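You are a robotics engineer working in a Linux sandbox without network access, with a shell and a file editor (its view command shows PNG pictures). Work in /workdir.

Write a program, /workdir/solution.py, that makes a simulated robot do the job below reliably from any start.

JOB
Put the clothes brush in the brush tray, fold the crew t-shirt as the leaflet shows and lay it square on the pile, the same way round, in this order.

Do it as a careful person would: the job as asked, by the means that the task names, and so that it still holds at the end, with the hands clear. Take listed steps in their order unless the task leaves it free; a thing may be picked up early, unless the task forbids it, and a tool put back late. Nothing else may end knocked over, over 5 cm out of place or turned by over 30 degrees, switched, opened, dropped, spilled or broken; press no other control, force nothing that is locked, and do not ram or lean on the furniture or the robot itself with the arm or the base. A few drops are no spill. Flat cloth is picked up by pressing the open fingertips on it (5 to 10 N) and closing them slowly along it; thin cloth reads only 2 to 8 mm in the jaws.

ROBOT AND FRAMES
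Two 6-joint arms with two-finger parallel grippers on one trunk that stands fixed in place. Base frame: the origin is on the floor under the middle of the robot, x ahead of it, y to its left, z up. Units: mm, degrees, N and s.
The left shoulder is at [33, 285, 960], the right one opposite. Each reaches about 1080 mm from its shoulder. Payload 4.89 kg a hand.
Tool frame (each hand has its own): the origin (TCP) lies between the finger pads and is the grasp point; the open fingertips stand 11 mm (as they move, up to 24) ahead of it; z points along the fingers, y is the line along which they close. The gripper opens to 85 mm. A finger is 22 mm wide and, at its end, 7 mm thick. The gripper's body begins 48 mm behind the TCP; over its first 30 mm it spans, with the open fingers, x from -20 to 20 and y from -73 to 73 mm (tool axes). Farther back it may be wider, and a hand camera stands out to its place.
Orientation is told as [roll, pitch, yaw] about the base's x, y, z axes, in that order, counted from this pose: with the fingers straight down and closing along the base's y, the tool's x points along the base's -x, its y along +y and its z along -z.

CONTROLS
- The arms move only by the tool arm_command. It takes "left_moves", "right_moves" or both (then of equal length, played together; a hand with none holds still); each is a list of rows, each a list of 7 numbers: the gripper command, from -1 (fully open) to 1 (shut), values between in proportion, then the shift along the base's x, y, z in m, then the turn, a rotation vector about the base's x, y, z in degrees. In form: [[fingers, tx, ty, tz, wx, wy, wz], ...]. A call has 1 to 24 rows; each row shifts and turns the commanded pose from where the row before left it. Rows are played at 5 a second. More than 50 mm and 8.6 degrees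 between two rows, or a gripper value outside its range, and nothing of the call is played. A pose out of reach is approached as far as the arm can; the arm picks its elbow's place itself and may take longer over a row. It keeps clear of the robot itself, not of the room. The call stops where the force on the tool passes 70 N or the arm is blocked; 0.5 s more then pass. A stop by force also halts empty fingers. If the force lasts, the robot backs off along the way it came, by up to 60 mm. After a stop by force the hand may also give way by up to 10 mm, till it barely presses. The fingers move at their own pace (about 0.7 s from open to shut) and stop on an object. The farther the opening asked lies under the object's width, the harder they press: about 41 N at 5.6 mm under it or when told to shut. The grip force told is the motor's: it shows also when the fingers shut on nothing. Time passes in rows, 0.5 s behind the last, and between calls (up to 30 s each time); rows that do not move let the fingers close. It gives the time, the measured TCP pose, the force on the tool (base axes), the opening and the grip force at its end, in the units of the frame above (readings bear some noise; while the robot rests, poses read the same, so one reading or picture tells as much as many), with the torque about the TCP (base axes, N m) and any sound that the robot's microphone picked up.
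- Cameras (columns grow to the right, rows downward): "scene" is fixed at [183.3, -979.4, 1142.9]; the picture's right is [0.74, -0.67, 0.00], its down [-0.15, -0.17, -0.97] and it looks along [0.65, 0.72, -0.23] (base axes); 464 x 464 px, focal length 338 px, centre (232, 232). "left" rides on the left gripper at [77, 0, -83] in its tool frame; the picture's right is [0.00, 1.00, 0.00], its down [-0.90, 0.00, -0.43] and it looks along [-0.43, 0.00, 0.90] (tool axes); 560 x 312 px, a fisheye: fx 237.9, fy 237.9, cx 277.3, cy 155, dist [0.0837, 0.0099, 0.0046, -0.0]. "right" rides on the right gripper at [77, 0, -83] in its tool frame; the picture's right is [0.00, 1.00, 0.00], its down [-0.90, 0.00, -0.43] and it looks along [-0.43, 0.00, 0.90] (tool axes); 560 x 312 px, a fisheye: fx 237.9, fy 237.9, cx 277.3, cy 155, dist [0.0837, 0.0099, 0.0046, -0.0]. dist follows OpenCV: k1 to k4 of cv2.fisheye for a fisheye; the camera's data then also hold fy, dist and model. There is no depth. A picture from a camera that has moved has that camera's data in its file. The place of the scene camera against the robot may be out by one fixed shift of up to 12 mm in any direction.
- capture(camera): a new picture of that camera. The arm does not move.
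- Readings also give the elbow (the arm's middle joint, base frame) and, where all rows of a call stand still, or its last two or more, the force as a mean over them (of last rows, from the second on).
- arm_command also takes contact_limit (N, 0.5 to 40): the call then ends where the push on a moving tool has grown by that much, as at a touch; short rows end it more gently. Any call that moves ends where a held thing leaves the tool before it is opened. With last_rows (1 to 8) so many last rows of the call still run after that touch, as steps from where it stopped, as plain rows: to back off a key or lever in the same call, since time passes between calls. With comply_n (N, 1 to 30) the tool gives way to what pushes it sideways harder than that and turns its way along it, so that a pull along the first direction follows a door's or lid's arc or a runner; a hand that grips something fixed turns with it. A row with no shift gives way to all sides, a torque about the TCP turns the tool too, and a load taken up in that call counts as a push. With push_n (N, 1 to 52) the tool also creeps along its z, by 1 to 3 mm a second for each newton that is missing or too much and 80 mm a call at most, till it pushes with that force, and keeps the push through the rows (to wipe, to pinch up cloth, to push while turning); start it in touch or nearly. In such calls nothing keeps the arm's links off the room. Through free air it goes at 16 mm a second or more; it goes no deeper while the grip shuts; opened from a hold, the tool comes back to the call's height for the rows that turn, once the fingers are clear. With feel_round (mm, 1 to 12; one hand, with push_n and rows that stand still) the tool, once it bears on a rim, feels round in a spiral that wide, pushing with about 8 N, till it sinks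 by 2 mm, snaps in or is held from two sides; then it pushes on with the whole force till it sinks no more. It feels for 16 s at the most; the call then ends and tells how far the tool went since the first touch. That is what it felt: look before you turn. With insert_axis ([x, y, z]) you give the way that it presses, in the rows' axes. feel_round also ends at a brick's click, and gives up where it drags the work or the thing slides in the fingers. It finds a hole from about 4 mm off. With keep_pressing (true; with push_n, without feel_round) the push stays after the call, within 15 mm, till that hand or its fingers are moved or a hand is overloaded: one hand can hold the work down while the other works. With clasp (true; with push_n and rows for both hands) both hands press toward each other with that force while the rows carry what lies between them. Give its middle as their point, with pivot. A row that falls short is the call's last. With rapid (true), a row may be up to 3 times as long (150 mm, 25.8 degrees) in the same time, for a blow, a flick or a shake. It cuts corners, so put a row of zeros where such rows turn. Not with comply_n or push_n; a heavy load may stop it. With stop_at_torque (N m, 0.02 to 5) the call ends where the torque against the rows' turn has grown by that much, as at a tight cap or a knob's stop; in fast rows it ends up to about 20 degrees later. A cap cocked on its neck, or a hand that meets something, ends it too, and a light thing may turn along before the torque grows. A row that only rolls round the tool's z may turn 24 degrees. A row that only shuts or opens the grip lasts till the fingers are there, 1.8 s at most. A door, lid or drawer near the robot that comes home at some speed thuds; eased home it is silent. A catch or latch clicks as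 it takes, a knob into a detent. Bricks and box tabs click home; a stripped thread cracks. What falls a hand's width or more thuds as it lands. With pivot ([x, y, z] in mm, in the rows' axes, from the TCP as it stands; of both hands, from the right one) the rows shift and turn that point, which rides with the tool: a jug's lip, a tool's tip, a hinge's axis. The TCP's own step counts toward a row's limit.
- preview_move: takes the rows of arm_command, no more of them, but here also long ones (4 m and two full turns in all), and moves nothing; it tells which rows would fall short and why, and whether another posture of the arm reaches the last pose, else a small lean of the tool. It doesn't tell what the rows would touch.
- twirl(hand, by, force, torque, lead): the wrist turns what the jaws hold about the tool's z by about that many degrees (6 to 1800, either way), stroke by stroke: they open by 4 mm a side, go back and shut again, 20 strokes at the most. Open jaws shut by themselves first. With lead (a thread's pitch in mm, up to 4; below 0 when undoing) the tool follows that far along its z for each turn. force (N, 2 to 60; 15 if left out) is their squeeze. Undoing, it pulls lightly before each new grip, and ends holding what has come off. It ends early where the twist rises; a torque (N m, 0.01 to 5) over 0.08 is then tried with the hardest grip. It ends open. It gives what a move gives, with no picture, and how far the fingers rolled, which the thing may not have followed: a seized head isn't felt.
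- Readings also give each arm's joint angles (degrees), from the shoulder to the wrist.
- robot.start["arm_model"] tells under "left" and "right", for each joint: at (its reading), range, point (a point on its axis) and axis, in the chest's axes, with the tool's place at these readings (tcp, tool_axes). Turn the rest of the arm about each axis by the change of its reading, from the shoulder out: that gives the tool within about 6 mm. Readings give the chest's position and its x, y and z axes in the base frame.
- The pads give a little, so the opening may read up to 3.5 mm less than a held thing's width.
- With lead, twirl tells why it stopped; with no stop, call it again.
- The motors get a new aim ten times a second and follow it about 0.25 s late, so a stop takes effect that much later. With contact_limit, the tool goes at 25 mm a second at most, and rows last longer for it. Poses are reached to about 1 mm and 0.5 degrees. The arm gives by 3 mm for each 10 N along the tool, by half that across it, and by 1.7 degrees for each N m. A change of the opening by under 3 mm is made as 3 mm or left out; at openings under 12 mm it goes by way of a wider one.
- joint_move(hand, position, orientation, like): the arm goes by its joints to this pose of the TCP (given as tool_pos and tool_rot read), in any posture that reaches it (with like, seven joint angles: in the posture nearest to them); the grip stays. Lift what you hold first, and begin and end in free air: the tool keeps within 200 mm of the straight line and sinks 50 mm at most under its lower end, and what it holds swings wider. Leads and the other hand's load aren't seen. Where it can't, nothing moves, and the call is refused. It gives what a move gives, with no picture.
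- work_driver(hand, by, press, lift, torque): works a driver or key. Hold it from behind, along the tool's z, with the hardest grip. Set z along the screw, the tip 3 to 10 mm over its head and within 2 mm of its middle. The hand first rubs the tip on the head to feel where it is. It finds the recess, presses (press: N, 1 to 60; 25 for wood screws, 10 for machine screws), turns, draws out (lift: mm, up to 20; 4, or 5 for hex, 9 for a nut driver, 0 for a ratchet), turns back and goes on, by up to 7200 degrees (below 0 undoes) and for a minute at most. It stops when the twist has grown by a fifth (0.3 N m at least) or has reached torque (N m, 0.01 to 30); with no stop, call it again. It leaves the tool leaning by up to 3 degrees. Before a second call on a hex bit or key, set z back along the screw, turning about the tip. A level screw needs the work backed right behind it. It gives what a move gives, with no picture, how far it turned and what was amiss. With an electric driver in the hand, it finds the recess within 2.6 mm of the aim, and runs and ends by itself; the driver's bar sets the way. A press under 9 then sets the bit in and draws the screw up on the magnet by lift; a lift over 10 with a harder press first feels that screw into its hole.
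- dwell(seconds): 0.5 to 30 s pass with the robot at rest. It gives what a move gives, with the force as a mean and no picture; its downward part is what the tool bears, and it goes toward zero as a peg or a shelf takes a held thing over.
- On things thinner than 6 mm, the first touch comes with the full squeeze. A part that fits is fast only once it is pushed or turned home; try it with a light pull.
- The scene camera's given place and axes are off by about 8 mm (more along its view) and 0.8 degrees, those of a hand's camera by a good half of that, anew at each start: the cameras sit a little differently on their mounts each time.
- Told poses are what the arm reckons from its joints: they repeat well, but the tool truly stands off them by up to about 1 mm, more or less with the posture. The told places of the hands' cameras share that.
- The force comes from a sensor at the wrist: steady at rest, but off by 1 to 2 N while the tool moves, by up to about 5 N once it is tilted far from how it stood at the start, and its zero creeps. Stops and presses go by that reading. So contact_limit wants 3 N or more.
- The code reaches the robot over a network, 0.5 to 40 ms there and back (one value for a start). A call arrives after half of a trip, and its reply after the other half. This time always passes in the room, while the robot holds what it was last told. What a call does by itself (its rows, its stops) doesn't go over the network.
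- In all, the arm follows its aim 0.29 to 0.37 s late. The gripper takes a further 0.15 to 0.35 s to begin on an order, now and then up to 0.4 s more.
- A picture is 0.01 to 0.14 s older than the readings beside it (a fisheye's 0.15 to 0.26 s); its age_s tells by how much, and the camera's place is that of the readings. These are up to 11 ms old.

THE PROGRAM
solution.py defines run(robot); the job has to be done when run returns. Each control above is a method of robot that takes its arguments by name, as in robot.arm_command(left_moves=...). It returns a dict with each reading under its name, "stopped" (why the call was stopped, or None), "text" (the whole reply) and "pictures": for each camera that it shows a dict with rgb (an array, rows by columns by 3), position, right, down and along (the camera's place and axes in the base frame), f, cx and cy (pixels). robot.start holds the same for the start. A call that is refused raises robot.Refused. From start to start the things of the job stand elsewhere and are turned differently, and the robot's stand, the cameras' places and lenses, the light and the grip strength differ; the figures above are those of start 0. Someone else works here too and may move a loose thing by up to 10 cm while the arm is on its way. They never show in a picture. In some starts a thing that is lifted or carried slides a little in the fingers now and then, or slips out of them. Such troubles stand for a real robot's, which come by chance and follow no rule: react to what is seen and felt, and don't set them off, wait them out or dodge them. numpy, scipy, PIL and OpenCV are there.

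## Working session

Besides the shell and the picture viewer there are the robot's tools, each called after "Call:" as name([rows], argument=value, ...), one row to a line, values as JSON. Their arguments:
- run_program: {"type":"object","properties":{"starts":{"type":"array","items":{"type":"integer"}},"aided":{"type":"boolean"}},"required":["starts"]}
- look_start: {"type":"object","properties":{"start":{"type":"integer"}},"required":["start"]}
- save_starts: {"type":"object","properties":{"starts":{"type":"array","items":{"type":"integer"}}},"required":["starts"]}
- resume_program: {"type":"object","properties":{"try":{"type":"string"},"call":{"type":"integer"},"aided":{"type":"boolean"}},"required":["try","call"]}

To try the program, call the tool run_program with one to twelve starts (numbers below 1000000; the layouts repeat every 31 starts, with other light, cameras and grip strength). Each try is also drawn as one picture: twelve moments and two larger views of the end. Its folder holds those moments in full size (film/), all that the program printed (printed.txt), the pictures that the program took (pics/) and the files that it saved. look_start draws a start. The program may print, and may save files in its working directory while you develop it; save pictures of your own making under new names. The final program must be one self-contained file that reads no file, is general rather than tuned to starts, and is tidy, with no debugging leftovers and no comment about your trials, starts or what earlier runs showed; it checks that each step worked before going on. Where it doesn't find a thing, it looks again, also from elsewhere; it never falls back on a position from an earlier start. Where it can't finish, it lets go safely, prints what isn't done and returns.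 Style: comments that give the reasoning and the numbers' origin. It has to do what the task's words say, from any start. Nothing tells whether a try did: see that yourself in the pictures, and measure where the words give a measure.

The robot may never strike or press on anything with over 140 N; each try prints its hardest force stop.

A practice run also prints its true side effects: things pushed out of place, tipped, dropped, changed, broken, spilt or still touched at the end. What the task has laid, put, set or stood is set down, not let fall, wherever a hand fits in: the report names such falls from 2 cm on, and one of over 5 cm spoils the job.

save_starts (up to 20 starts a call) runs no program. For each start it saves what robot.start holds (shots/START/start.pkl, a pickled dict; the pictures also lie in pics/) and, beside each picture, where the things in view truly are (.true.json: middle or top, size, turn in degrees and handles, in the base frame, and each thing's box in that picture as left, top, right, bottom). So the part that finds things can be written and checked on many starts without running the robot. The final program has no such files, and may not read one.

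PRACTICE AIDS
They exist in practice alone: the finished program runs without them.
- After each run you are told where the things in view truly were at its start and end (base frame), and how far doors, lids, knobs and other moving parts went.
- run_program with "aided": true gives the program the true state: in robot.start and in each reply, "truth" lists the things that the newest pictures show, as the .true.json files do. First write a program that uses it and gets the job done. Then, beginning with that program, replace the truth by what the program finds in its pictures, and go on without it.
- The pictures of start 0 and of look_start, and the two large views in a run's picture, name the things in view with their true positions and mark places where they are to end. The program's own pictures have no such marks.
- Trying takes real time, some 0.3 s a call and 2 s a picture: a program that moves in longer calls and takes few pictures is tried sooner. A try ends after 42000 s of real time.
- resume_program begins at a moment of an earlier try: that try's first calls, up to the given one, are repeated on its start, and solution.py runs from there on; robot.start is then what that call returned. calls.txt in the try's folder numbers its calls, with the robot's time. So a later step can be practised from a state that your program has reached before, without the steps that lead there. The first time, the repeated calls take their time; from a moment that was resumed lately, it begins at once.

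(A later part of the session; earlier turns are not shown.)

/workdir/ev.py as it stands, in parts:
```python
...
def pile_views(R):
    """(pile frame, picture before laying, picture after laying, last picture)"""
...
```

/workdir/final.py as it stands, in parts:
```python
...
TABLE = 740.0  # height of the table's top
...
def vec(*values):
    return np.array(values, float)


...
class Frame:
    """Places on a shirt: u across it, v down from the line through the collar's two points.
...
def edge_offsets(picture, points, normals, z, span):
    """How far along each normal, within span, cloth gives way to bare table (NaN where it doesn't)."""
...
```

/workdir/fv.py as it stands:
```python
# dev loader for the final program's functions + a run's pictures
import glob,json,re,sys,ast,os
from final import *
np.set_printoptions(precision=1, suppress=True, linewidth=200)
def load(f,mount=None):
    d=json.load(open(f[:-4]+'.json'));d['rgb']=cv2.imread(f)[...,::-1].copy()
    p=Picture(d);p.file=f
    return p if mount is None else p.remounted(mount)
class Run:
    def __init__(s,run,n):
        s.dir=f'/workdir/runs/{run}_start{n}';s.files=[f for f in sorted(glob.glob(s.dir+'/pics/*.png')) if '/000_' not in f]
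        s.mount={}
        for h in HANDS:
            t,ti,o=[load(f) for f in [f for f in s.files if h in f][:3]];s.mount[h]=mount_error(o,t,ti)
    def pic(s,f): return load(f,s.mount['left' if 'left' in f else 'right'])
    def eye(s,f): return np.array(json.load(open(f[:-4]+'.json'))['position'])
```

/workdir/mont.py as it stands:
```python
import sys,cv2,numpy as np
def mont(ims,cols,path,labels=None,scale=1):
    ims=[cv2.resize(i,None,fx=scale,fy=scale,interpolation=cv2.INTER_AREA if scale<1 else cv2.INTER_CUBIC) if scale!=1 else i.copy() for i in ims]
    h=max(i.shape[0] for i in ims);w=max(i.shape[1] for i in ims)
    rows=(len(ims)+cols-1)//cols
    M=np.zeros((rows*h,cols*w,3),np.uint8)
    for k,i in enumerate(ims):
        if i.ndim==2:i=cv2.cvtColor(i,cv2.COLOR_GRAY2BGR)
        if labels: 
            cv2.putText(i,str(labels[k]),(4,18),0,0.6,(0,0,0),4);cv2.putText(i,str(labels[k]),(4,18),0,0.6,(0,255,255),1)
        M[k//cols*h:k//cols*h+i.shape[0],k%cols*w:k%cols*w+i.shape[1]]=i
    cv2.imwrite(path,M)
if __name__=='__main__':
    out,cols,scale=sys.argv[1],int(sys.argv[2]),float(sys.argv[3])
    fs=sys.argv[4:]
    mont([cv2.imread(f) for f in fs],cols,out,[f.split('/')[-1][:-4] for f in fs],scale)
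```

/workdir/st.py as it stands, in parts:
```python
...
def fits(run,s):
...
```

View /workdir/v/a.png

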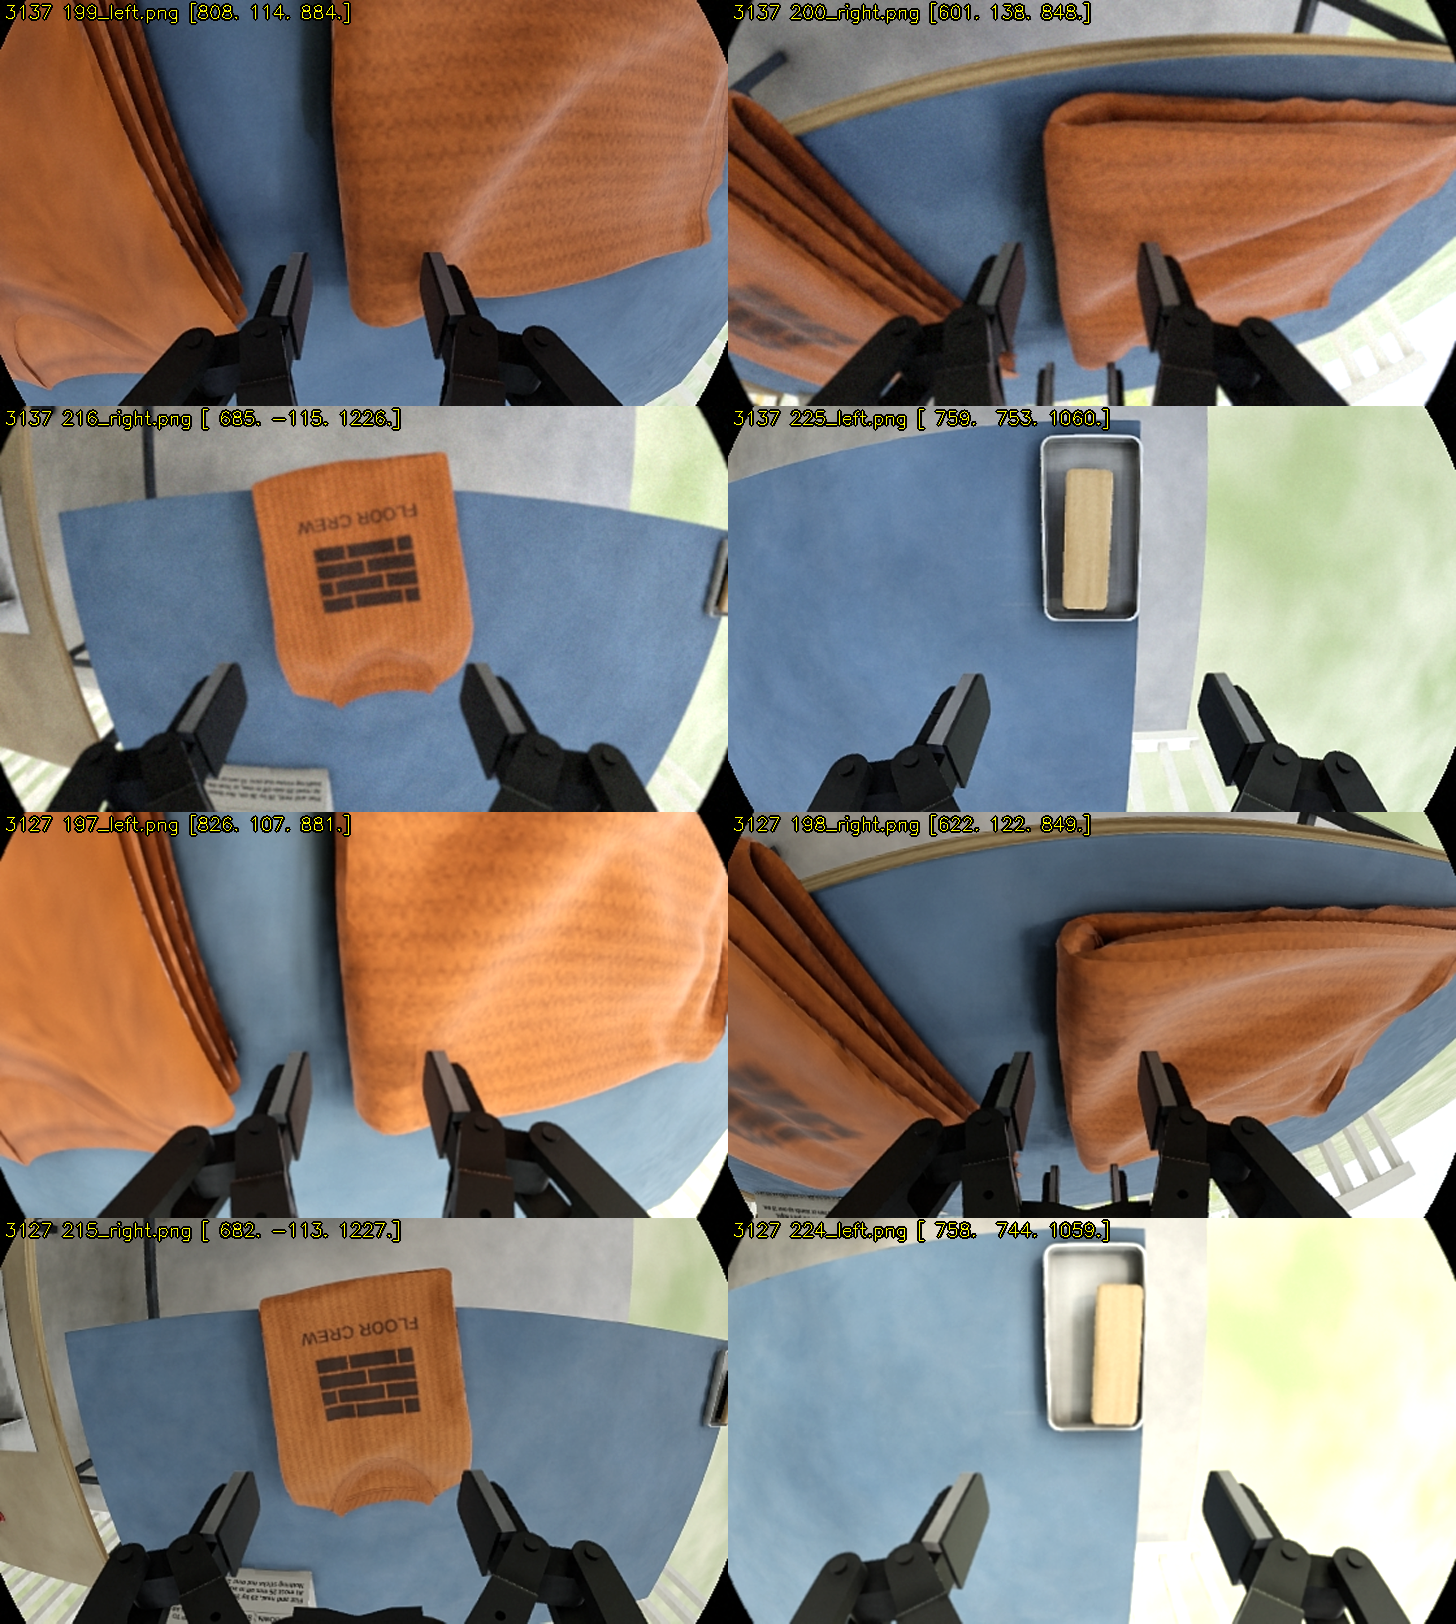

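```bash
cd /workdir; grep -v truth runs/026_start1209/log.txt | cut -c1-170 | head -70; for d in runs/026_*; do echo $d $(grep -i "pinch" $d/log.txt | cut -c1-90 | tr '\n' '|'); done | cut -c1-420
```

```text
{'sweep': 0, 'slant': 60, 'cuff': -66, 'toe': 4}
mount [-0.12, 0.1, 0.17, 3.16, 5.87, -7.44] [-0.55, -0.16, -0.08, -1.78, 0.25, -4.81] table 600.0 646.0
brush [ 819.6 -482.2  812. ] 12.094757080078125
brush grip t=22.6 real=95 l:[ 560.3  559.8 1079.9] F[-0.2, -0.1, -0.5] gap 85.0/0.0 r:[ 820.  -484.3  787.8] F[0.0, -0.3, 0.2] gap 42.0/19.6 
   !off [27. 24. 21. 18. 15. 11.  8.  5.  2.  1.  4.  7. 11. 14.] stopped in row 12 (right hand): the force on the tool changed by as much as was asked; the commanded pos
brush down t=32.9 real=137 l:[ 560.3  559.9 1080. ] F[0.1, -0.2, -0.1] gap 85.0/0.1 r:[692.9 185.9 748.7] F[0.3, -0.1, 0.2] gap 42.0/19.5 stopped in row 12 (right hand): 
brush [690.4 183.9 775. ] 0.0
brush grip t=52.2 real=200 l:[692.2 185.1 750.9] F[-1.0, -0.3, 1.5] gap 42.0/20.1 r:[ 560.5 -620.3 1078.9] F[0.1, -0.2, 0.1] gap 84.7/0.1 
tray [725.8 351.8] 97.76516628265381
   !off [25. 22. 18. 15. 12.  9.  6.  3.  1.  4.  7. 10. 13. 16.] stopped in row 11 (left hand): the force on the tool changed by as much as was asked; the commanded pose
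brush down t=61.4 real=239 l:[727.7 342.  755.2] F[-0.2, -0.2, 0.6] gap 42.0/18.8 r:[ 560.4 -620.4 1078.9] F[-0.2, -0.4, -0.1] gap 84.7/0.1 stopped in row 11 (left hand):
tray [724.7 345.8] 97.76516628265381 [191.8 103.7] brush (array([726.6, 339.1, 775. ]), -82.40535640716553)
tray grip t=72.0 real=292 l:[712.4 435.5 749.9] F[-0.4, 0.3, 0.2] gap 2.8/15.2 r:[ 560.5 -620.5 1078.8] F[-0.1, 0.2, 0.1] gap 84.7/0.1 
tray [712. 596.] 180.0 [190.  95.] brush (array([720. , 591.6, 775. ]), -4.9697418212890625)
  fit_pile [1010.1 -493.3    0.3  141.8  142.  -140.7 -143.   367.4  363.8] 0.93
  fit_pile [1013.4 -492.7    1.1  140.8  138.8 -140.2 -138.8  366.5  361.5] 0.95
pile [ 832.4 -496.3] 1.136094102317692
necks [(array([1051.1,   56.8]), np.float64(1.1)), (array([1052.3,   59.2]), np.float64(1.4))]
cuff [-313.3  236.9]
  rim left [5.3 7.5 5.5]
  press t=94.9 real=552 l:[816.8 356.7 741.4] F[0.1, -0.1, 1.1] gap 40.2/0.3 r:[941.1 -85.9 767.7] F[1.2, 0.3, 0.9] gap 40.2/0.1 
  press t=95.7 real=606 l:[817.1 356.7 740.8] F[-1.0, 0.1, 5.1] gap 40.2/0.6 r:[941.  -85.9 767.8] F[1.1, 0.2, 0.9] gap 40.2/0.0 
  shut t=97.2 real=706 l:[818.1 356.5 743.2] F[1.0, -1.6, 6.3] gap 3.1/20.2 r:[941.  -85.8 768.9] F[0.6, 0.4, 0.5] gap 2.8/19.8 
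  pinched t=98.3 real=768 l:[817.3 356.6 754.2] F[0.1, -0.1, -0.5] gap 3.1/19.5 r:[940.6 -85.7 782.9] F[0.7, 0.0, 0.6] gap 2.8/19.9 
up t=103.0 real=962 l:[ 600.   288.9 1314.1] F[-0.3, -0.2, -1.1] gap 3.1/19.7 r:[ 598.2 -158.9 1179.9] F[-0.5, 0.0, -0.5] gap 2.8/19.8 
hang t=104.9 real=1023 l:[ 450.8  334.3 1312.6] F[-0.2, -1.3, -1.1] gap 3.1/20.0 r:[ 449.3 -178.7 1179.4] F[0.3, 0.8, -0.7] gap 2.8/19.6 
edge t=109.4 real=1189 l:[774.5 333.2 781.8] F[-1.8, -0.7, -0.4] gap 3.1/19.2 r:[ 639.5 -178.6  781.6] F[-0.8, 0.6, -0.1] gap 2.8/19.4 
far t=112.3 real=1315 l:[1089.7  334.2  760.1] F[-2.2, -0.8, 0.1] gap 3.1/20.0 r:[ 954.7 -178.8  758.9] F[0.1, 0.6, 0.4] gap 2.8/20.6 
  before letting go t=112.3 real=1315 l:[1089.7  334.2  760.1] F[-2.2, -0.8, 0.1] gap 3.1/20.0 r:[ 954.7 -178.8  758.9] F[0.1, 0.6, 0.4] gap 2.8/20.6 
  guess [768. 486.  90. 240. 245. 680.]
  FIT   [737.9 469.   91.7 248.2 246.7 681.2] seen 0.66 good 0.66
  measured t=117.2 real=1516 l:[1089.5  334.2  760.1] F[-2.0, -0.6, 0.7] gap 3.1/19.5 r:[ 713.2   50.6 1158.5] F[0.0, -0.6, 0.5] gap 84.7/0.1 
== fold_far_side
  T at [348.  146.2]
  rim right [-0.9  0.9  2.6]
  press t=122.4 real=1716 l:[1089.5  334.2  760.2] F[-2.3, -0.6, 0.4] gap 3.1/19.9 r:[ 990.6 -185.1  744.7] F[0.1, 0.5, 1.6] gap 39.9/0.1 
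  press t=123.3 real=1750 l:[1089.4  334.2  760.3] F[-2.3, -0.5, 0.5] gap 3.1/19.2 r:[ 991.  -185.1  744.3] F[-0.2, 0.4, 5.0] gap 40.2/0.4 
  shut t=124.8 real=1815 l:[1089.4  334.2  760.3] F[-2.1, -0.6, 0.4] gap 3.1/19.9 r:[ 990.5 -185.1  745.6] F[0.4, 0.6, 4.5] gap 5.2/2.4 
  pinched t=126.5 real=1895 l:[1089.5  334.2  760.1] F[-2.0, -0.4, 0.2] gap 3.1/19.9 r:[ 989.8 -184.9  756.9] F[0.1, 0.2, 0.0] gap 3.1/20.0 
  before letting go t=130.0 real=2061 l:[675.4 328.8 764.8] F[-0.7, -0.3, -0.1] gap 3.1/19.8 r:[ 835.1 -179.5  764.6] F[1.0, 0.3, 1.0] gap 2.8/19.4 
  guess [ 737.9  469.    91.7  142.   142.  -239.   681.2    8.     0. ]
  FIT   [ 730.9  464.9   91.   150.5  132.3 -239.   685.1    8.     0. ] seen 0.54 good 0.53
  measured t=137.2 real=2199 l:[ 689.8  409.6 1195.3] F[-0.6, -0.4, -0.3] gap 85.0/0.0 r:[ 689.8 -131.1 1194.2] F[0.3, 0.0, 0.5] gap 84.7/0.1 
== push_far
  goal [1022.3  489.3] 76.5
  press t=141.8 real=2231 l:[812.5 372.3 750.1] F[-1.6, -0.1, 2.3] gap 30.4/0.2 r:[ 844.5 -168.3  746.9] F[0.5, 0.4, 3.4] gap 30.4/0.2 
  press t=142.7 real=2264 l:[812.5 372.2 749.6] F[-1.5, 0.0, 4.8] gap 30.4/0.3 r:[ 844.7 -168.4  746.6] F[-0.1, 0.0, 4.7] gap 30.4/0.6 
  slid t=146.0 real=2429 l:[1078.1  378.9  749.5] F[-2.8, -0.8, 4.0] gap 30.8/0.8 r:[ 973.2 -152.8  746.4] F[-1.0, 0.3, 4.4] gap 30.4/0.0 
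  guess [1022.3  489.3   76.5  150.5  132.3 -239.   685.1    8.     0. ]
  FIT   [1012.7  489.1   77.8  151.7  123.1 -228.8  690.3   14.1    8.3] seen 0.95 good 0.89
  measured t=150.3 real=2471 l:[ 689.3  432.2 1195.3] F[-0.5, -0.8, -0.5] gap 85.0/0.0 r:[ 690.1  -94.5 1194.7] F[-0.2, 0.7, 0.0] gap 85.0/0.0 
== fold_near_side
  rim [610.  411.2] deep 38.007562959791585
  rim [ 647.  -119.6] deep 30
  near -136.20542607787334 -164.75159620875644
  rim right [0.7 0.8 1.1]
  press t=155.7 real=2504 l:[626.3 409.1 740.9] F[-0.9, -0.6, 2.6] gap 40.2/0.5 r:[ 655.9 -121.5  740.4] F[-1.2, -0.5, 4.3] gap 40.9/0.5 
  press t=156.6 real=2538 l:[626.2 409.1 740.7] F[-1.0, -0.4, 5.0] gap 40.2/0.3 r:[ 655.8 -121.5  740.5] F[-0.5, -0.2, 3.2] gap 40.9/0.3 
  press t=157.4 real=2575 l:[626.2 409.1 740.7] F[-0.8, -0.1, 4.7] gap 40.2/0.4 r:[ 655.9 -121.4  740.4] F[-1.5, -1.1, 7.1] gap 40.9/1.1 
  shut t=158.9 real=2656 l:[627.4 408.9 743. ] F[1.4, -1.0, 7.5] gap 2.4/19.6 r:[ 657.4 -121.5  743.1] F[1.7, -0.3, 7.9] gap 3.5/19.9 
  pinched t=160.0 real=2721 l:[626.6 408.4 754.1] F[-0.3, -1.0, 0.0] gap 2.4/20.0 r:[ 655.8 -121.9  753.1] F[0.0, -0.2, 0.0] gap 3.5/20.0 
  before letting go t=163.5 real=2902 l:[1018.5  306.5  765.5] F[-0.6, -0.4, 0.5] gap 2.4/19.5 r:[ 731.8 -140.9  764.3] F[-0.6, 0.1, -0.7] gap 3.5/19.8 
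  guess [1012.7  489.1   77.8  151.7  123.1 -136.2 -164.8  690.3  690.3]
  FIT   [ 997.2  487.7   77.7  153.   123.9 -129.3 -162.3  682.5  691.6] seen 0.99 good 0.97
  measured t=169.6 real=3052 l:[ 689.2  431.6 1193.2] F[-0.8, -1.0, 0.1] gap 85.0/0.1 r:[ 690.6  -97.4 1193.6] F[-0.2, 0.4, 0.5] gap 85.0/0.1 
== draw_near
  press t=174.5 real=3130 l:[873.6 428.8 745.5] F[-1.1, -0.6, 5.0] gap 30.1/0.4 r:[ 723.2 -114.2  744.8] F[-0.2, -0.5, 7.3] gap 30.4/0.0 
  slid t=177.5 real=3477 l:[642.9 435.6 745. ] F[2.2, -0.4, 5.8] gap 30.1/0.1 r:[ 637.6 -128.6  745. ] F[2.5, 0.5, 6.1] gap 30.4/0.5 
  guess [ 745.3  524.    92.7  153.   123.9 -129.3 -162.3  682.5  691.6]
  FIT   [ 747.3  526.9   92.8  153.1  127.1 -131.3 -162.6  685.5  694.3] seen 0.99 good 0.98
runs/026_start1209 pinched t=98.3 real=768 l:[817.3 356.6 754.2] F[0.1, -0.1, -0.5] gap 3.1/19.5 r:[940.6 -| pinched t=126.5 real=1895 l:[1089.5 334.2 760.1] F[-2.0, -0.4, 0.2] gap 3.1/19.9 r:[ 9| pinched t=160.0 real=2721 l:[626.6 408.4 754.1] F[-0.3, -1.0, 0.0] gap 2.4/20.0 r:[ 655.| pinched t=191.2 real=3969 l:[ 881.5 -143.4 760.3] F[-1.8, -0.2, 0.1] gap 3.5/19.8 r:[ 6| pinched t=238.3 real=5671 l:[860.8 169.2 757
runs/026_start1244
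runs/026_start1272 pinched t=102.7 real=706 l:[816. 453.3 754.7] F[0.5, -0.7, -1.0] gap 3.2/11.5 r:[939.3 | pinched t=131.1 real=1887 l:[1091. 361.8 759.6] F[0.0, -3.8, 1.1] gap 3.2/11.6 r:[ 99| pinched t=165.7 real=2769 l:[637.2 443.3 753.2] F[-0.5, -0.2, -0.7] gap 4.3/4.3 r:[655.4| pinched t=198.2 real=4163 l:[ 867.2 -123.4 758.3] F[0.3, -1.5, 0.2] gap 3.6/33.0 r:[ 63| pinched t=243.2 real=5921 l:[841.6 168.3 755.7
runs/026_start1312 pinched t=100.8 real=684 l:[866.3 452.2 753.6] F[0.6, -0.4, 0.0] gap 4.1/7.0 r:[990.2 1| pinched t=130.6 real=1920 l:[1096.2 361.8 759.8] F[0.3, -0.8, 0.0] gap 4.1/6.3 r:[ 992| pinched t=164.7 real=2813 l:[678.1 439.9 754. ] F[0.9, -0.3, 0.0] gap 3.2/22.3 r:[686.7 | pinched t=196.9 real=4107 l:[933.5 -51.2 762.4] F[0.6, 0.1, -0.1] gap 2.4/21.3 r:[691.8 | pinched t=242.5 real=5654 l:[908.2 125.6 757
runs/026_start1348 pinched t=95.3 real=662 l:[818. 505.6 753.9] F[-0.3, 0.6, 0.1] gap 3.7/3.3 r:[939.6 66| pinched t=123.3 real=1798 l:[1094.8 383.5 759.9] F[-0.5, 0.5, 0.5] gap 4.1/4.1 r:[ 996| pinched t=156.1 real=2492 l:[636.7 464.9 753.7] F[0.4, 0.0, 0.2] gap 4.4/6.2 r:[658.5 -6| pinched t=189.2 real=3636 l:[ 874.2 -121.7 759.8] F[-0.1, 1.5, 0.2] gap 2.7/21.4 r:[ 64| pinched t=235.0 real=5412 l:[846.3 157.2 757.2
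runs/026_start1366 pinched t=96.0 real=715 l:[817.2 552.5 754.5] F[0.5, 0.0, -0.9] gap 4.0/10.1 r:[943.4 11| pinched t=123.9 real=1916 l:[1094. 416.4 759. ] F[-0.7, -1.2, -1.9] gap 4.0/9.4 r:[ 9| pinched t=155.7 real=2643 l:[636.8 506. 755. ] F[0.2, -0.4, -0.9] gap 3.1/29.9 r:[650.1| pinched t=189.8 real=4019 l:[ 871.7 -123.9 758.9] F[0.1, -1.0, -2.3] gap 2.7/30.2 r:[ 6| pinched t=235.8 real=5766 l:[844. 161.2 756.4]
runs/026_start1418 pinched t=103.8 real=706 l:[871.8 555.7 754.6] F[-0.2, -0.6, -0.6] gap 4.0/8.2 r:[993.9 | pinched t=132.8 real=1922 l:[1093.3 403.9 759.2] F[-2.1, -2.8, -1.5] gap 4.0/8.1 r:[ 9| pinched t=165.5 real=2745 l:[680.2 475.3 754.5] F[0.1, -0.4, -0.5] gap 2.9/34.6 r:[712.3| pinched t=199.1 real=4223 l:[934.1 -64.2 760. ] F[-2.0, -1.3, -1.0] gap 2.9/34.9 r:[697.| pinched t=246.5 real=5991 l:[899.3 133.4 75
runs/026_start1444 pinched t=97.7 real=790 l:[818.6 354.5 753. ] F[-0.2, -0.4, -0.6] gap 3.5/7.9 r:[941.3 -| pinched t=127.8 real=2151 l:[1090. 334.1 759.5] F[0.6, -0.4, 0.4] gap 3.5/8.1 r:[ 990| pinched t=161.1 real=2929 l:[626.8 415.9 753.7] F[0.2, 0.6, -1.2] gap 2.3/41.3 r:[ 651.3| pinched t=194.9 real=4340 l:[ 880. -147.5 759.8] F[0.4, -0.3, -0.2] gap 3.1/40.7 r:[ 6| pinched t=240.8 real=5949 l:[853.3 157. 756. ]
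runs/026_start1479 pinched t=100.5 real=740 l:[817.3 403.9 753.8] F[0.3, -0.4, -0.7] gap 3.9/6.2 r:[940.3 -| pinched t=130.0 real=1963 l:[1093.5 361.7 759.8] F[-0.8, -0.1, -0.5] gap 3.9/6.6 r:[ 9| pinched t=165.1 real=2875 l:[637.2 445.7 755. ] F[0.2, -0.1, -0.6] gap 3.6/25.1 r:[647.7| pinched t=197.2 real=4443 l:[ 873.7 -122.1 758.2] F[-0.9, 0.3, -0.4] gap 2.9/24.4 r:[ 6| pinched t=244.4 real=6222 l:[838.4 164.7 755
runs/026_start1500 pinched t=119.0 real=785 l:[816.9 453. 753.4] F[0.4, -0.3, -0.9] gap 3.2/40.6 r:[940.4 | pinched t=147.4 real=1984 l:[1091.2 360.4 759.5] F[0.5, -1.7, -1.7] gap 2.9/41.3 r:[ 9| pinched t=180.1 real=2678 l:[640.7 440.8 755.4] F[0.7, -0.1, -0.4] gap 4.0/11.8 r:[655. | pinched t=215.8 real=4134 l:[ 875.2 -118.4 757.2] F[0.5, -0.6, -1.6] gap 2.9/41.2 r:[ 6| pinched t=260.4 real=5873 l:[845.4 153.1 756.
runs/026_start1543 pinched t=100.0 real=737 l:[819.6 505.6 754.6] F[-0.4, -0.1, -0.2] gap 4.0/7.4 r:[941.1 | pinched t=128.9 real=1989 l:[1093.8 361.1 759.1] F[-1.6, -1.3, 0.5] gap 4.0/7.1 r:[ 99| pinched t=161.8 real=2853 l:[641.3 438.4 754.1] F[0.5, -0.1, 0.5] gap 4.4/10.0 r:[650.9 | pinched t=195.0 real=4232 l:[ 887.2 -116. 760. ] F[-1.0, -0.1, 0.5] gap 3.2/34.1 r:[ 6| pinched t=237.8 real=5783 l:[868.2 167. 758.2
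runs/026_start1558 pinched t=97.2 real=710 l:[819. 552.9 754.2] F[0.2, 0.0, -0.6] gap 4.0/6.1 r:[941.5 113| pinched t=128.6 real=2024 l:[1095.3 412.5 759.1] F[-0.7, -0.4, -0.6] gap 4.0/6.3 r:[ 9| pinched t=163.0 real=2874 l:[644.6 489.1 754.7] F[0.3, 0.1, -0.7] gap 3.6/3.0 r:[654.6 -| pinched t=199.4 real=4337 l:[ 890.4 -104.1 759.1] F[-0.6, 0.3, -0.8] gap 2.4/25.7 r:[ 6| pinched t=245.3 real=5858 l:[864.6 154.8 757.
```

```bash
cd /workdir; cat st.py | head -50; cat ev.py | head -50
```

```text
# st.py RUN starts... : the five measured stages of the final program's runs, refitted offline
from fv import *
from ev import ortho, pile_views
from mont import mont
def stages(run,s):
    R=Run(run,s);hs=[f for f in R.files if 'scene' not in f]
    num=lambda f:int(os.path.basename(f)[:3])
    pairs=[(a,b) for a,b in zip(hs,hs[1:]) if 'left' in a and 'right' in b and num(b)==num(a)+1 and abs(R.eye(a)[2]-1290)<12 and abs(R.eye(b)[2]-1290)<12]
    k=max(i for i,f in enumerate(hs) if 'right' in f and 1215<R.eye(f)[2]<1275 and R.eye(f)[1]>20)  # the look at the spread shirt
    pairs=[p for p in pairs if num(p[0])>num(hs[k])]
    return R,hs[k],pairs
def best(pics,guesses,doubt,z,hidden):
    return max((fit_outline(pics,g,doubt,z,hidden=hidden) for g in guesses),key=lambda r:r[1])
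def fits(run,s):
    R,sp,pairs=stages(run,s)
    ov=[R.pic(f) for f in R.files if 'scene' not in f][4:6]
    edge,le=find_table(ov); pile=find_pile(ov[1:])
    hid=lambda xy:(over(pile,xy,15) if pile else False)|(xy[:,0]<edge+8)
    out=[]
    for i,p in enumerate(pairs[:5]):
        pics=[R.pic(f) for f in p]
        rim=[r for r in blobs(is_cloth(*plan_view(pics,TABLE+4))&~(over(pile,GRID,45) if pile else False),4e4)][0]
        ty=rim[:,1].max(); xs=rim[rim[:,1]>ty-12,0]
        G=[]
        for dx in (-80,-40,0,40,80):
          for a in ((90,) if i in (0,3,4) else (84,78)):
            po=(xs.mean()+dx,ty,a)
            if i<2: G.append(HalfFolded(*po,142,142,-239,680,8,0))
            elif i<4: G.append(Folded(*po,145,145,-135,-145,680,680))
            else: G.append(Folded(*po,145,145,-135,-145,360,360))
        d=(30,30,4,25,25,10,10,10,10) if i<2 else (30,30,4,20,20,25,25,8,8) if i<4 else (30,30,4,15,15,15,15,25,25)
        sh,share=best(pics,G,d,TABLE+(6,6,9,9,13)[i],hid)
        out.append((sh,share,pics))
    return R,out
if __name__=='__main__':
    run=sys.argv[1]
    for s in sys.argv[2:]:
        R,out=fits(run,s);ims=[]
        print(s)
        for i,(sh,share,pics) in enumerate(out):
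            print('  ',i,vec(*astuple(sh)).round(0),round(share,2))
            im,px=ortho(pics,Frame(*sh.pose),TABLE+(6,6,9,9,16)[i],u0=-400 if i<2 else -200,u1=220 if i<2 else 200,v0=-40,v1=730,mm=1.3)
            c=sh.corners()
            for a,b in zip(c,c[1:]): cv2.line(im,px(*a),px(*b),(0,255,0),1)
            ims.append(im)
        pile,b,a,l=pile_views(R)
        im,px=ortho([R.pic(a)],pile,790,u0=-200,u1=200,v0=-40,v1=730,mm=1.3);cv2.rectangle(im,px(-143,-5),px(143,367),(0,255,0),1);ims.append(im)
        cv2.imwrite(f'v/st_{run}_{s}.png',np.hstack(ims[1:]))
# ev.py RUN out starts... : laid shirt seen from above, with the pile's outline (green), and its silhouette's measures
from fv import *
from mont import mont
def ortho(pics,fr,z,u0=-215,u1=215,v0=-70,v1=440,mm=1.15):
    u,v=np.meshgrid(np.arange(u0,u1,mm),np.arange(v0,v1,mm));P=at(fr(u,v),z)
    out=np.zeros(P.shape,np.uint8);best=np.full(u.shape,1e9)
    for p in pics:
        d=np.linalg.norm(P-p.eye,axis=-1)+1e4*~unhidden(p,P);m=d<best
        im=np.nan_to_num(p.sample(p.data['rgb'].astype(np.float32),P));out[m]=np.clip(im,0,255)[m];best[m]=d[m]
    return out[...,::-1].copy(),lambda a,b:(int((a-u0)/mm),int((b-v0)/mm))
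def pile_views(R):
    """(pile frame, picture before laying, picture after laying, last picture)"""
    hs=[f for f in R.files if 'scene' not in f]
    k=max(i for i,f in enumerate(hs) if 'left' in f and R.eye(f)[2]<900)   # the crease's rim picture
    view=lambda f:'right' in f and abs(R.eye(f)[2]-1229)<20
    before=[f for f in hs[:k] if view(f)][-1];after=[f for f in hs[k:] if view(f)]
    P=R.pic(before);e=P.eye
    pile=fit_pile([P],find_pile([P]) or Frame.about(e[:2],(0,250),5))
    return pile,before,after[0],after[-1]
if __name__=='__main__':
    run,out=sys.argv[1:3];ims=[]
    for s in sys.argv[3:]:
        R=Run(run,s);pile,b,a,l=pile_views(R);P=R.pic(a)
        im,px=ortho([P],pile,790);cv2.rectangle(im,px(-143,-5),px(143,367),(0,255,0),1);ims.append(im)
        vs=np.arange(50,350,10.);us=np.arange(-120,121,10.);z=PILE_TOP+6;n=len(vs)
        L=-143-edge_offsets(P,pile(-143+0*vs,vs),np.tile(-pile.across,(n,1)),z,50);Rr=143+edge_offsets(P,pile(143+0*vs,vs),np.tile(pile.across,(n,1)),z,50)
        print(s,'left',np.nanmin(L).round(),'right',np.nanmax(Rr).round(),'L',L[::4].round(),'R',Rr[::4].round())
    mont(ims,4,out,sys.argv[3:])
```

```bash
cd /workdir; for d in runs/026_*; do echo $d $(grep "pinched" $d/log.txt | sed 's/.*l:.*gap \([0-9.]*\).*r:.*gap \([0-9.]*\).*/\1,\2/' | tr '\n' ' '); done; cat > wid.py <<'E'
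from st import *
from multiprocessing import Pool
def one(a):
    run,s=a
    try:
        R,out=fits(run,s)
    except Exception as e: return None
    sh=out[4][0];pics=out[4][2];s3=out[3][0]
    vs=vec(60,110,160,220,300);n=len(vs)
    def sides(pics,fr,z):
        L=np.nanmean([-143-edge_offsets(P,fr(-143+0*vs,vs),np.tile(-fr.across,(n,1)),z,40) for P in pics],0)
        Rr=np.nanmean([143+edge_offsets(P,fr(143+0*vs,vs),np.tile(fr.across,(n,1)),z,40) for P in pics],0)
        return L,Rr
    near,far=sides(out[3][2][:1],Frame(*s3.pose),TABLE+9)
    pile,b,a,l=pile_views(R);L,Rr=sides([R.pic(a)],pile,795)
    return run,s,np.r_[sh.far_top,sh.near_top,sh.far_end,sh.near_end],far,near,L,Rr
if __name__=='__main__':
    A=[(r,d.split('start')[1]) for r in sys.argv[1:] for d in sorted(glob.glob(f'runs/{r}_start*'))]
    with Pool(2) as p: res=[r for r in p.map(one,A) if r]
    for run in sys.argv[1:]:
        rs=[r for r in res if r[0]==run]
        for r in rs: print(r[1],*[np.nan_to_num(x).round().astype(int) for x in r[2:]])
        print(run,'mean',*[np.nanmean([r[i] for r in rs],0).round().astype(int) for i in range(2,7)])
E
timeout 570 python3 -W ignore wid.py 030 031
```

```text
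runs/026_start1209 3.1,2.8 3.1,3.1 2.4,3.5 3.5,3.5 7.7,6.6
runs/026_start1244
runs/026_start1272 3.2,2.8 3.2,2.4 4.3,3.2 3.6,2.8 6.4,5.6
runs/026_start1312 4.1,2.8 4.1,4.8 3.2,2.4 2.4,3.2 6.4,6.0
runs/026_start1348 3.7,2.7 4.1,4.4 4.4,3.7 2.7,3.7 6.5,4.1
runs/026_start1366 4.0,2.7 4.0,3.1 3.1,3.1 2.7,2.7 6.3,5.7
runs/026_start1418 4.0,2.4 4.0,2.9 2.9,2.4 2.9,2.9 7.3,5.9
runs/026_start1444 3.5,2.7 3.5,2.3 2.3,2.3 3.1,3.1 6.6,4.7
runs/026_start1479 3.9,2.9 3.9,3.9 3.6,3.1 2.9,3.6 7.3,6.8
runs/026_start1500 3.2,2.9 2.9,2.0 4.0,3.2 2.9,3.2 6.5,5.6
runs/026_start1543 4.0,2.9 4.0,2.0 4.4,2.3 3.2,3.2 6.4,6.4
runs/026_start1558 4.0,2.8 4.0,3.2 3.6,2.4 2.4,3.2 6.8,7.6
3010 [ 144 -149  141 -139] [148 145 140 137 136] [-153 -151 -147 -143 -145] [-150 -155 -152 -148 -148] [145 146 141 134 134]
3017 [ 152 -151  149 -140] [160 156 152 148 144] [-151 -151 -146 -142 -141] [-145 -158 -154 -149 -147] [140 147 143 142 142]
3019 [ 154 -137  152 -137] [147 148 144 142 142] [-136 -138 -137 -135 -134] [-142 -152 -146 -144 -142] [150 153 151 147 143]
3020 [ 148 -143  158 -137] [153 150 151 148 144] [-142 -140 -138 -134 -132] [-148 -153 -150 -147 -141] [158 160 155 148 141]
3024 [ 146 -132  147 -136] [146 142 141 140 139] [-132 -129 -129 -129 -130] [-148 -150 -145 -142 -139] [152 152 148 141 140]
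3025 [ 150 -139  152 -141] [146 146 144 141 140] [-144 -142 -142 -140 -142] [-139 -145 -146 -146 -143] [151 153 149 145 141]
3026 [ 147 -140  153 -140] [149 149 147 144 143] [-144 -142 -141 -139 -137] [-146 -150 -151 -148 -146] [150 153 149 144 144]
3029 [ 148 -141  149 -138] [148 148 146 142 144] [-145 -142 -141 -139 -138] [-144 -146 -143 -145 -143] [152 154 150 146 141]
3030 [ 154 -141  145 -132] [156 155 153 148 143] [-144 -141 -139 -135 -132] [   0 -155 -151 -149 -147] [147 150 144 136 133]
3032 [ 152 -129  151 -134] [146 147 145 143 140] [-132 -131 -130 -128 -128] [-139 -147 -143 -138 -133] [146 150 147 144 143]
3034 [ 157 -126  148 -132] [152 153 150 147 146] [-129 -127 -125 -123 -126] [-137 -141 -137 -133 -134] [155 158 149 143 139]
030 mean [ 150 -139  150 -137] [150 149 147 144 142] [-141 -140 -138 -135 -135] [-144 -150 -147 -145 -142] [150 152 148 143 140]
3015 [ 149 -134  151 -140] [147 147 144 141 139] [-134 -132 -130 -129 -128] [   0 -155 -164 -153 -144] [132 137 140 138 133]
3102 [ 155 -132  153 -135] [145 142 139 139 137] [-131 -130 -130 -130 -130] [-143 -164 -158 -150 -140] [148 146 144 144 141]
3106 [ 150 -144  151 -131] [151 155 154 151 149] [-144 -142 -138 -134 -130] [-153 -160 -158 -150 -143] [148 150 144 141 137]
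3109 [ 146 -129  147 -140] [144 138 140 138 136] [-128 -129 -129 -127 -128] [-142 -160 -160 -150 -142] [139 145 147 137 139]
3110 [ 148 -138  149 -134] [153 150 148 144 140] [-142 -142 -136 -133 -135] [   0 -155 -162 -154 -145] [141 149 144 140 143]
3113 [ 145 -130  152 -135] [147 145 142 141 142] [-132 -131 -131 -129 -129] [-143 -147 -148 -156 -138] [133 135 134 130 138]
3123 [ 157 -133  152 -132] [145 147 147 146 142] [-133 -132 -130 -127 -126] [-148 -152 -149 -144 -137] [145 153 151 146 142]
3125 [ 152 -143  148 -142] [144 144 141 138 135] [-143 -145 -142 -141 -144] [-155 -160 -153 -151 -145] [136 140 138 136 139]
3127 [ 152 -141  157 -136] [150 150 148 146 141] [-143 -141 -139 -137 -135] [-148 -152 -147 -141 -138] [152 155 149 145 139]
3137 [ 144 -143  145 -135] [143 145 144 138 139] [-146 -144 -143 -139 -136] [-145 -156 -151 -143 -136] [144 149 144 141 139]
3144 [ 156 -155  146 -136] [160 158 154 149 143] [-152 -151 -144 -140 -135] [-150 -165 -166 -156 -147] [136 144 139 137 138]
3158 [ 152 -142  148 -134] [159 157 153 150 145] [-143 -142 -138 -134 -134] [-155 -158 -154 -147 -140] [142 144 141 136 137]
031 mean [ 151 -139  150 -136] [149 148 146 143 141] [-139 -138 -136 -133 -132] [-148 -157 -156 -150 -141] [141 146 143 139 139]
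```

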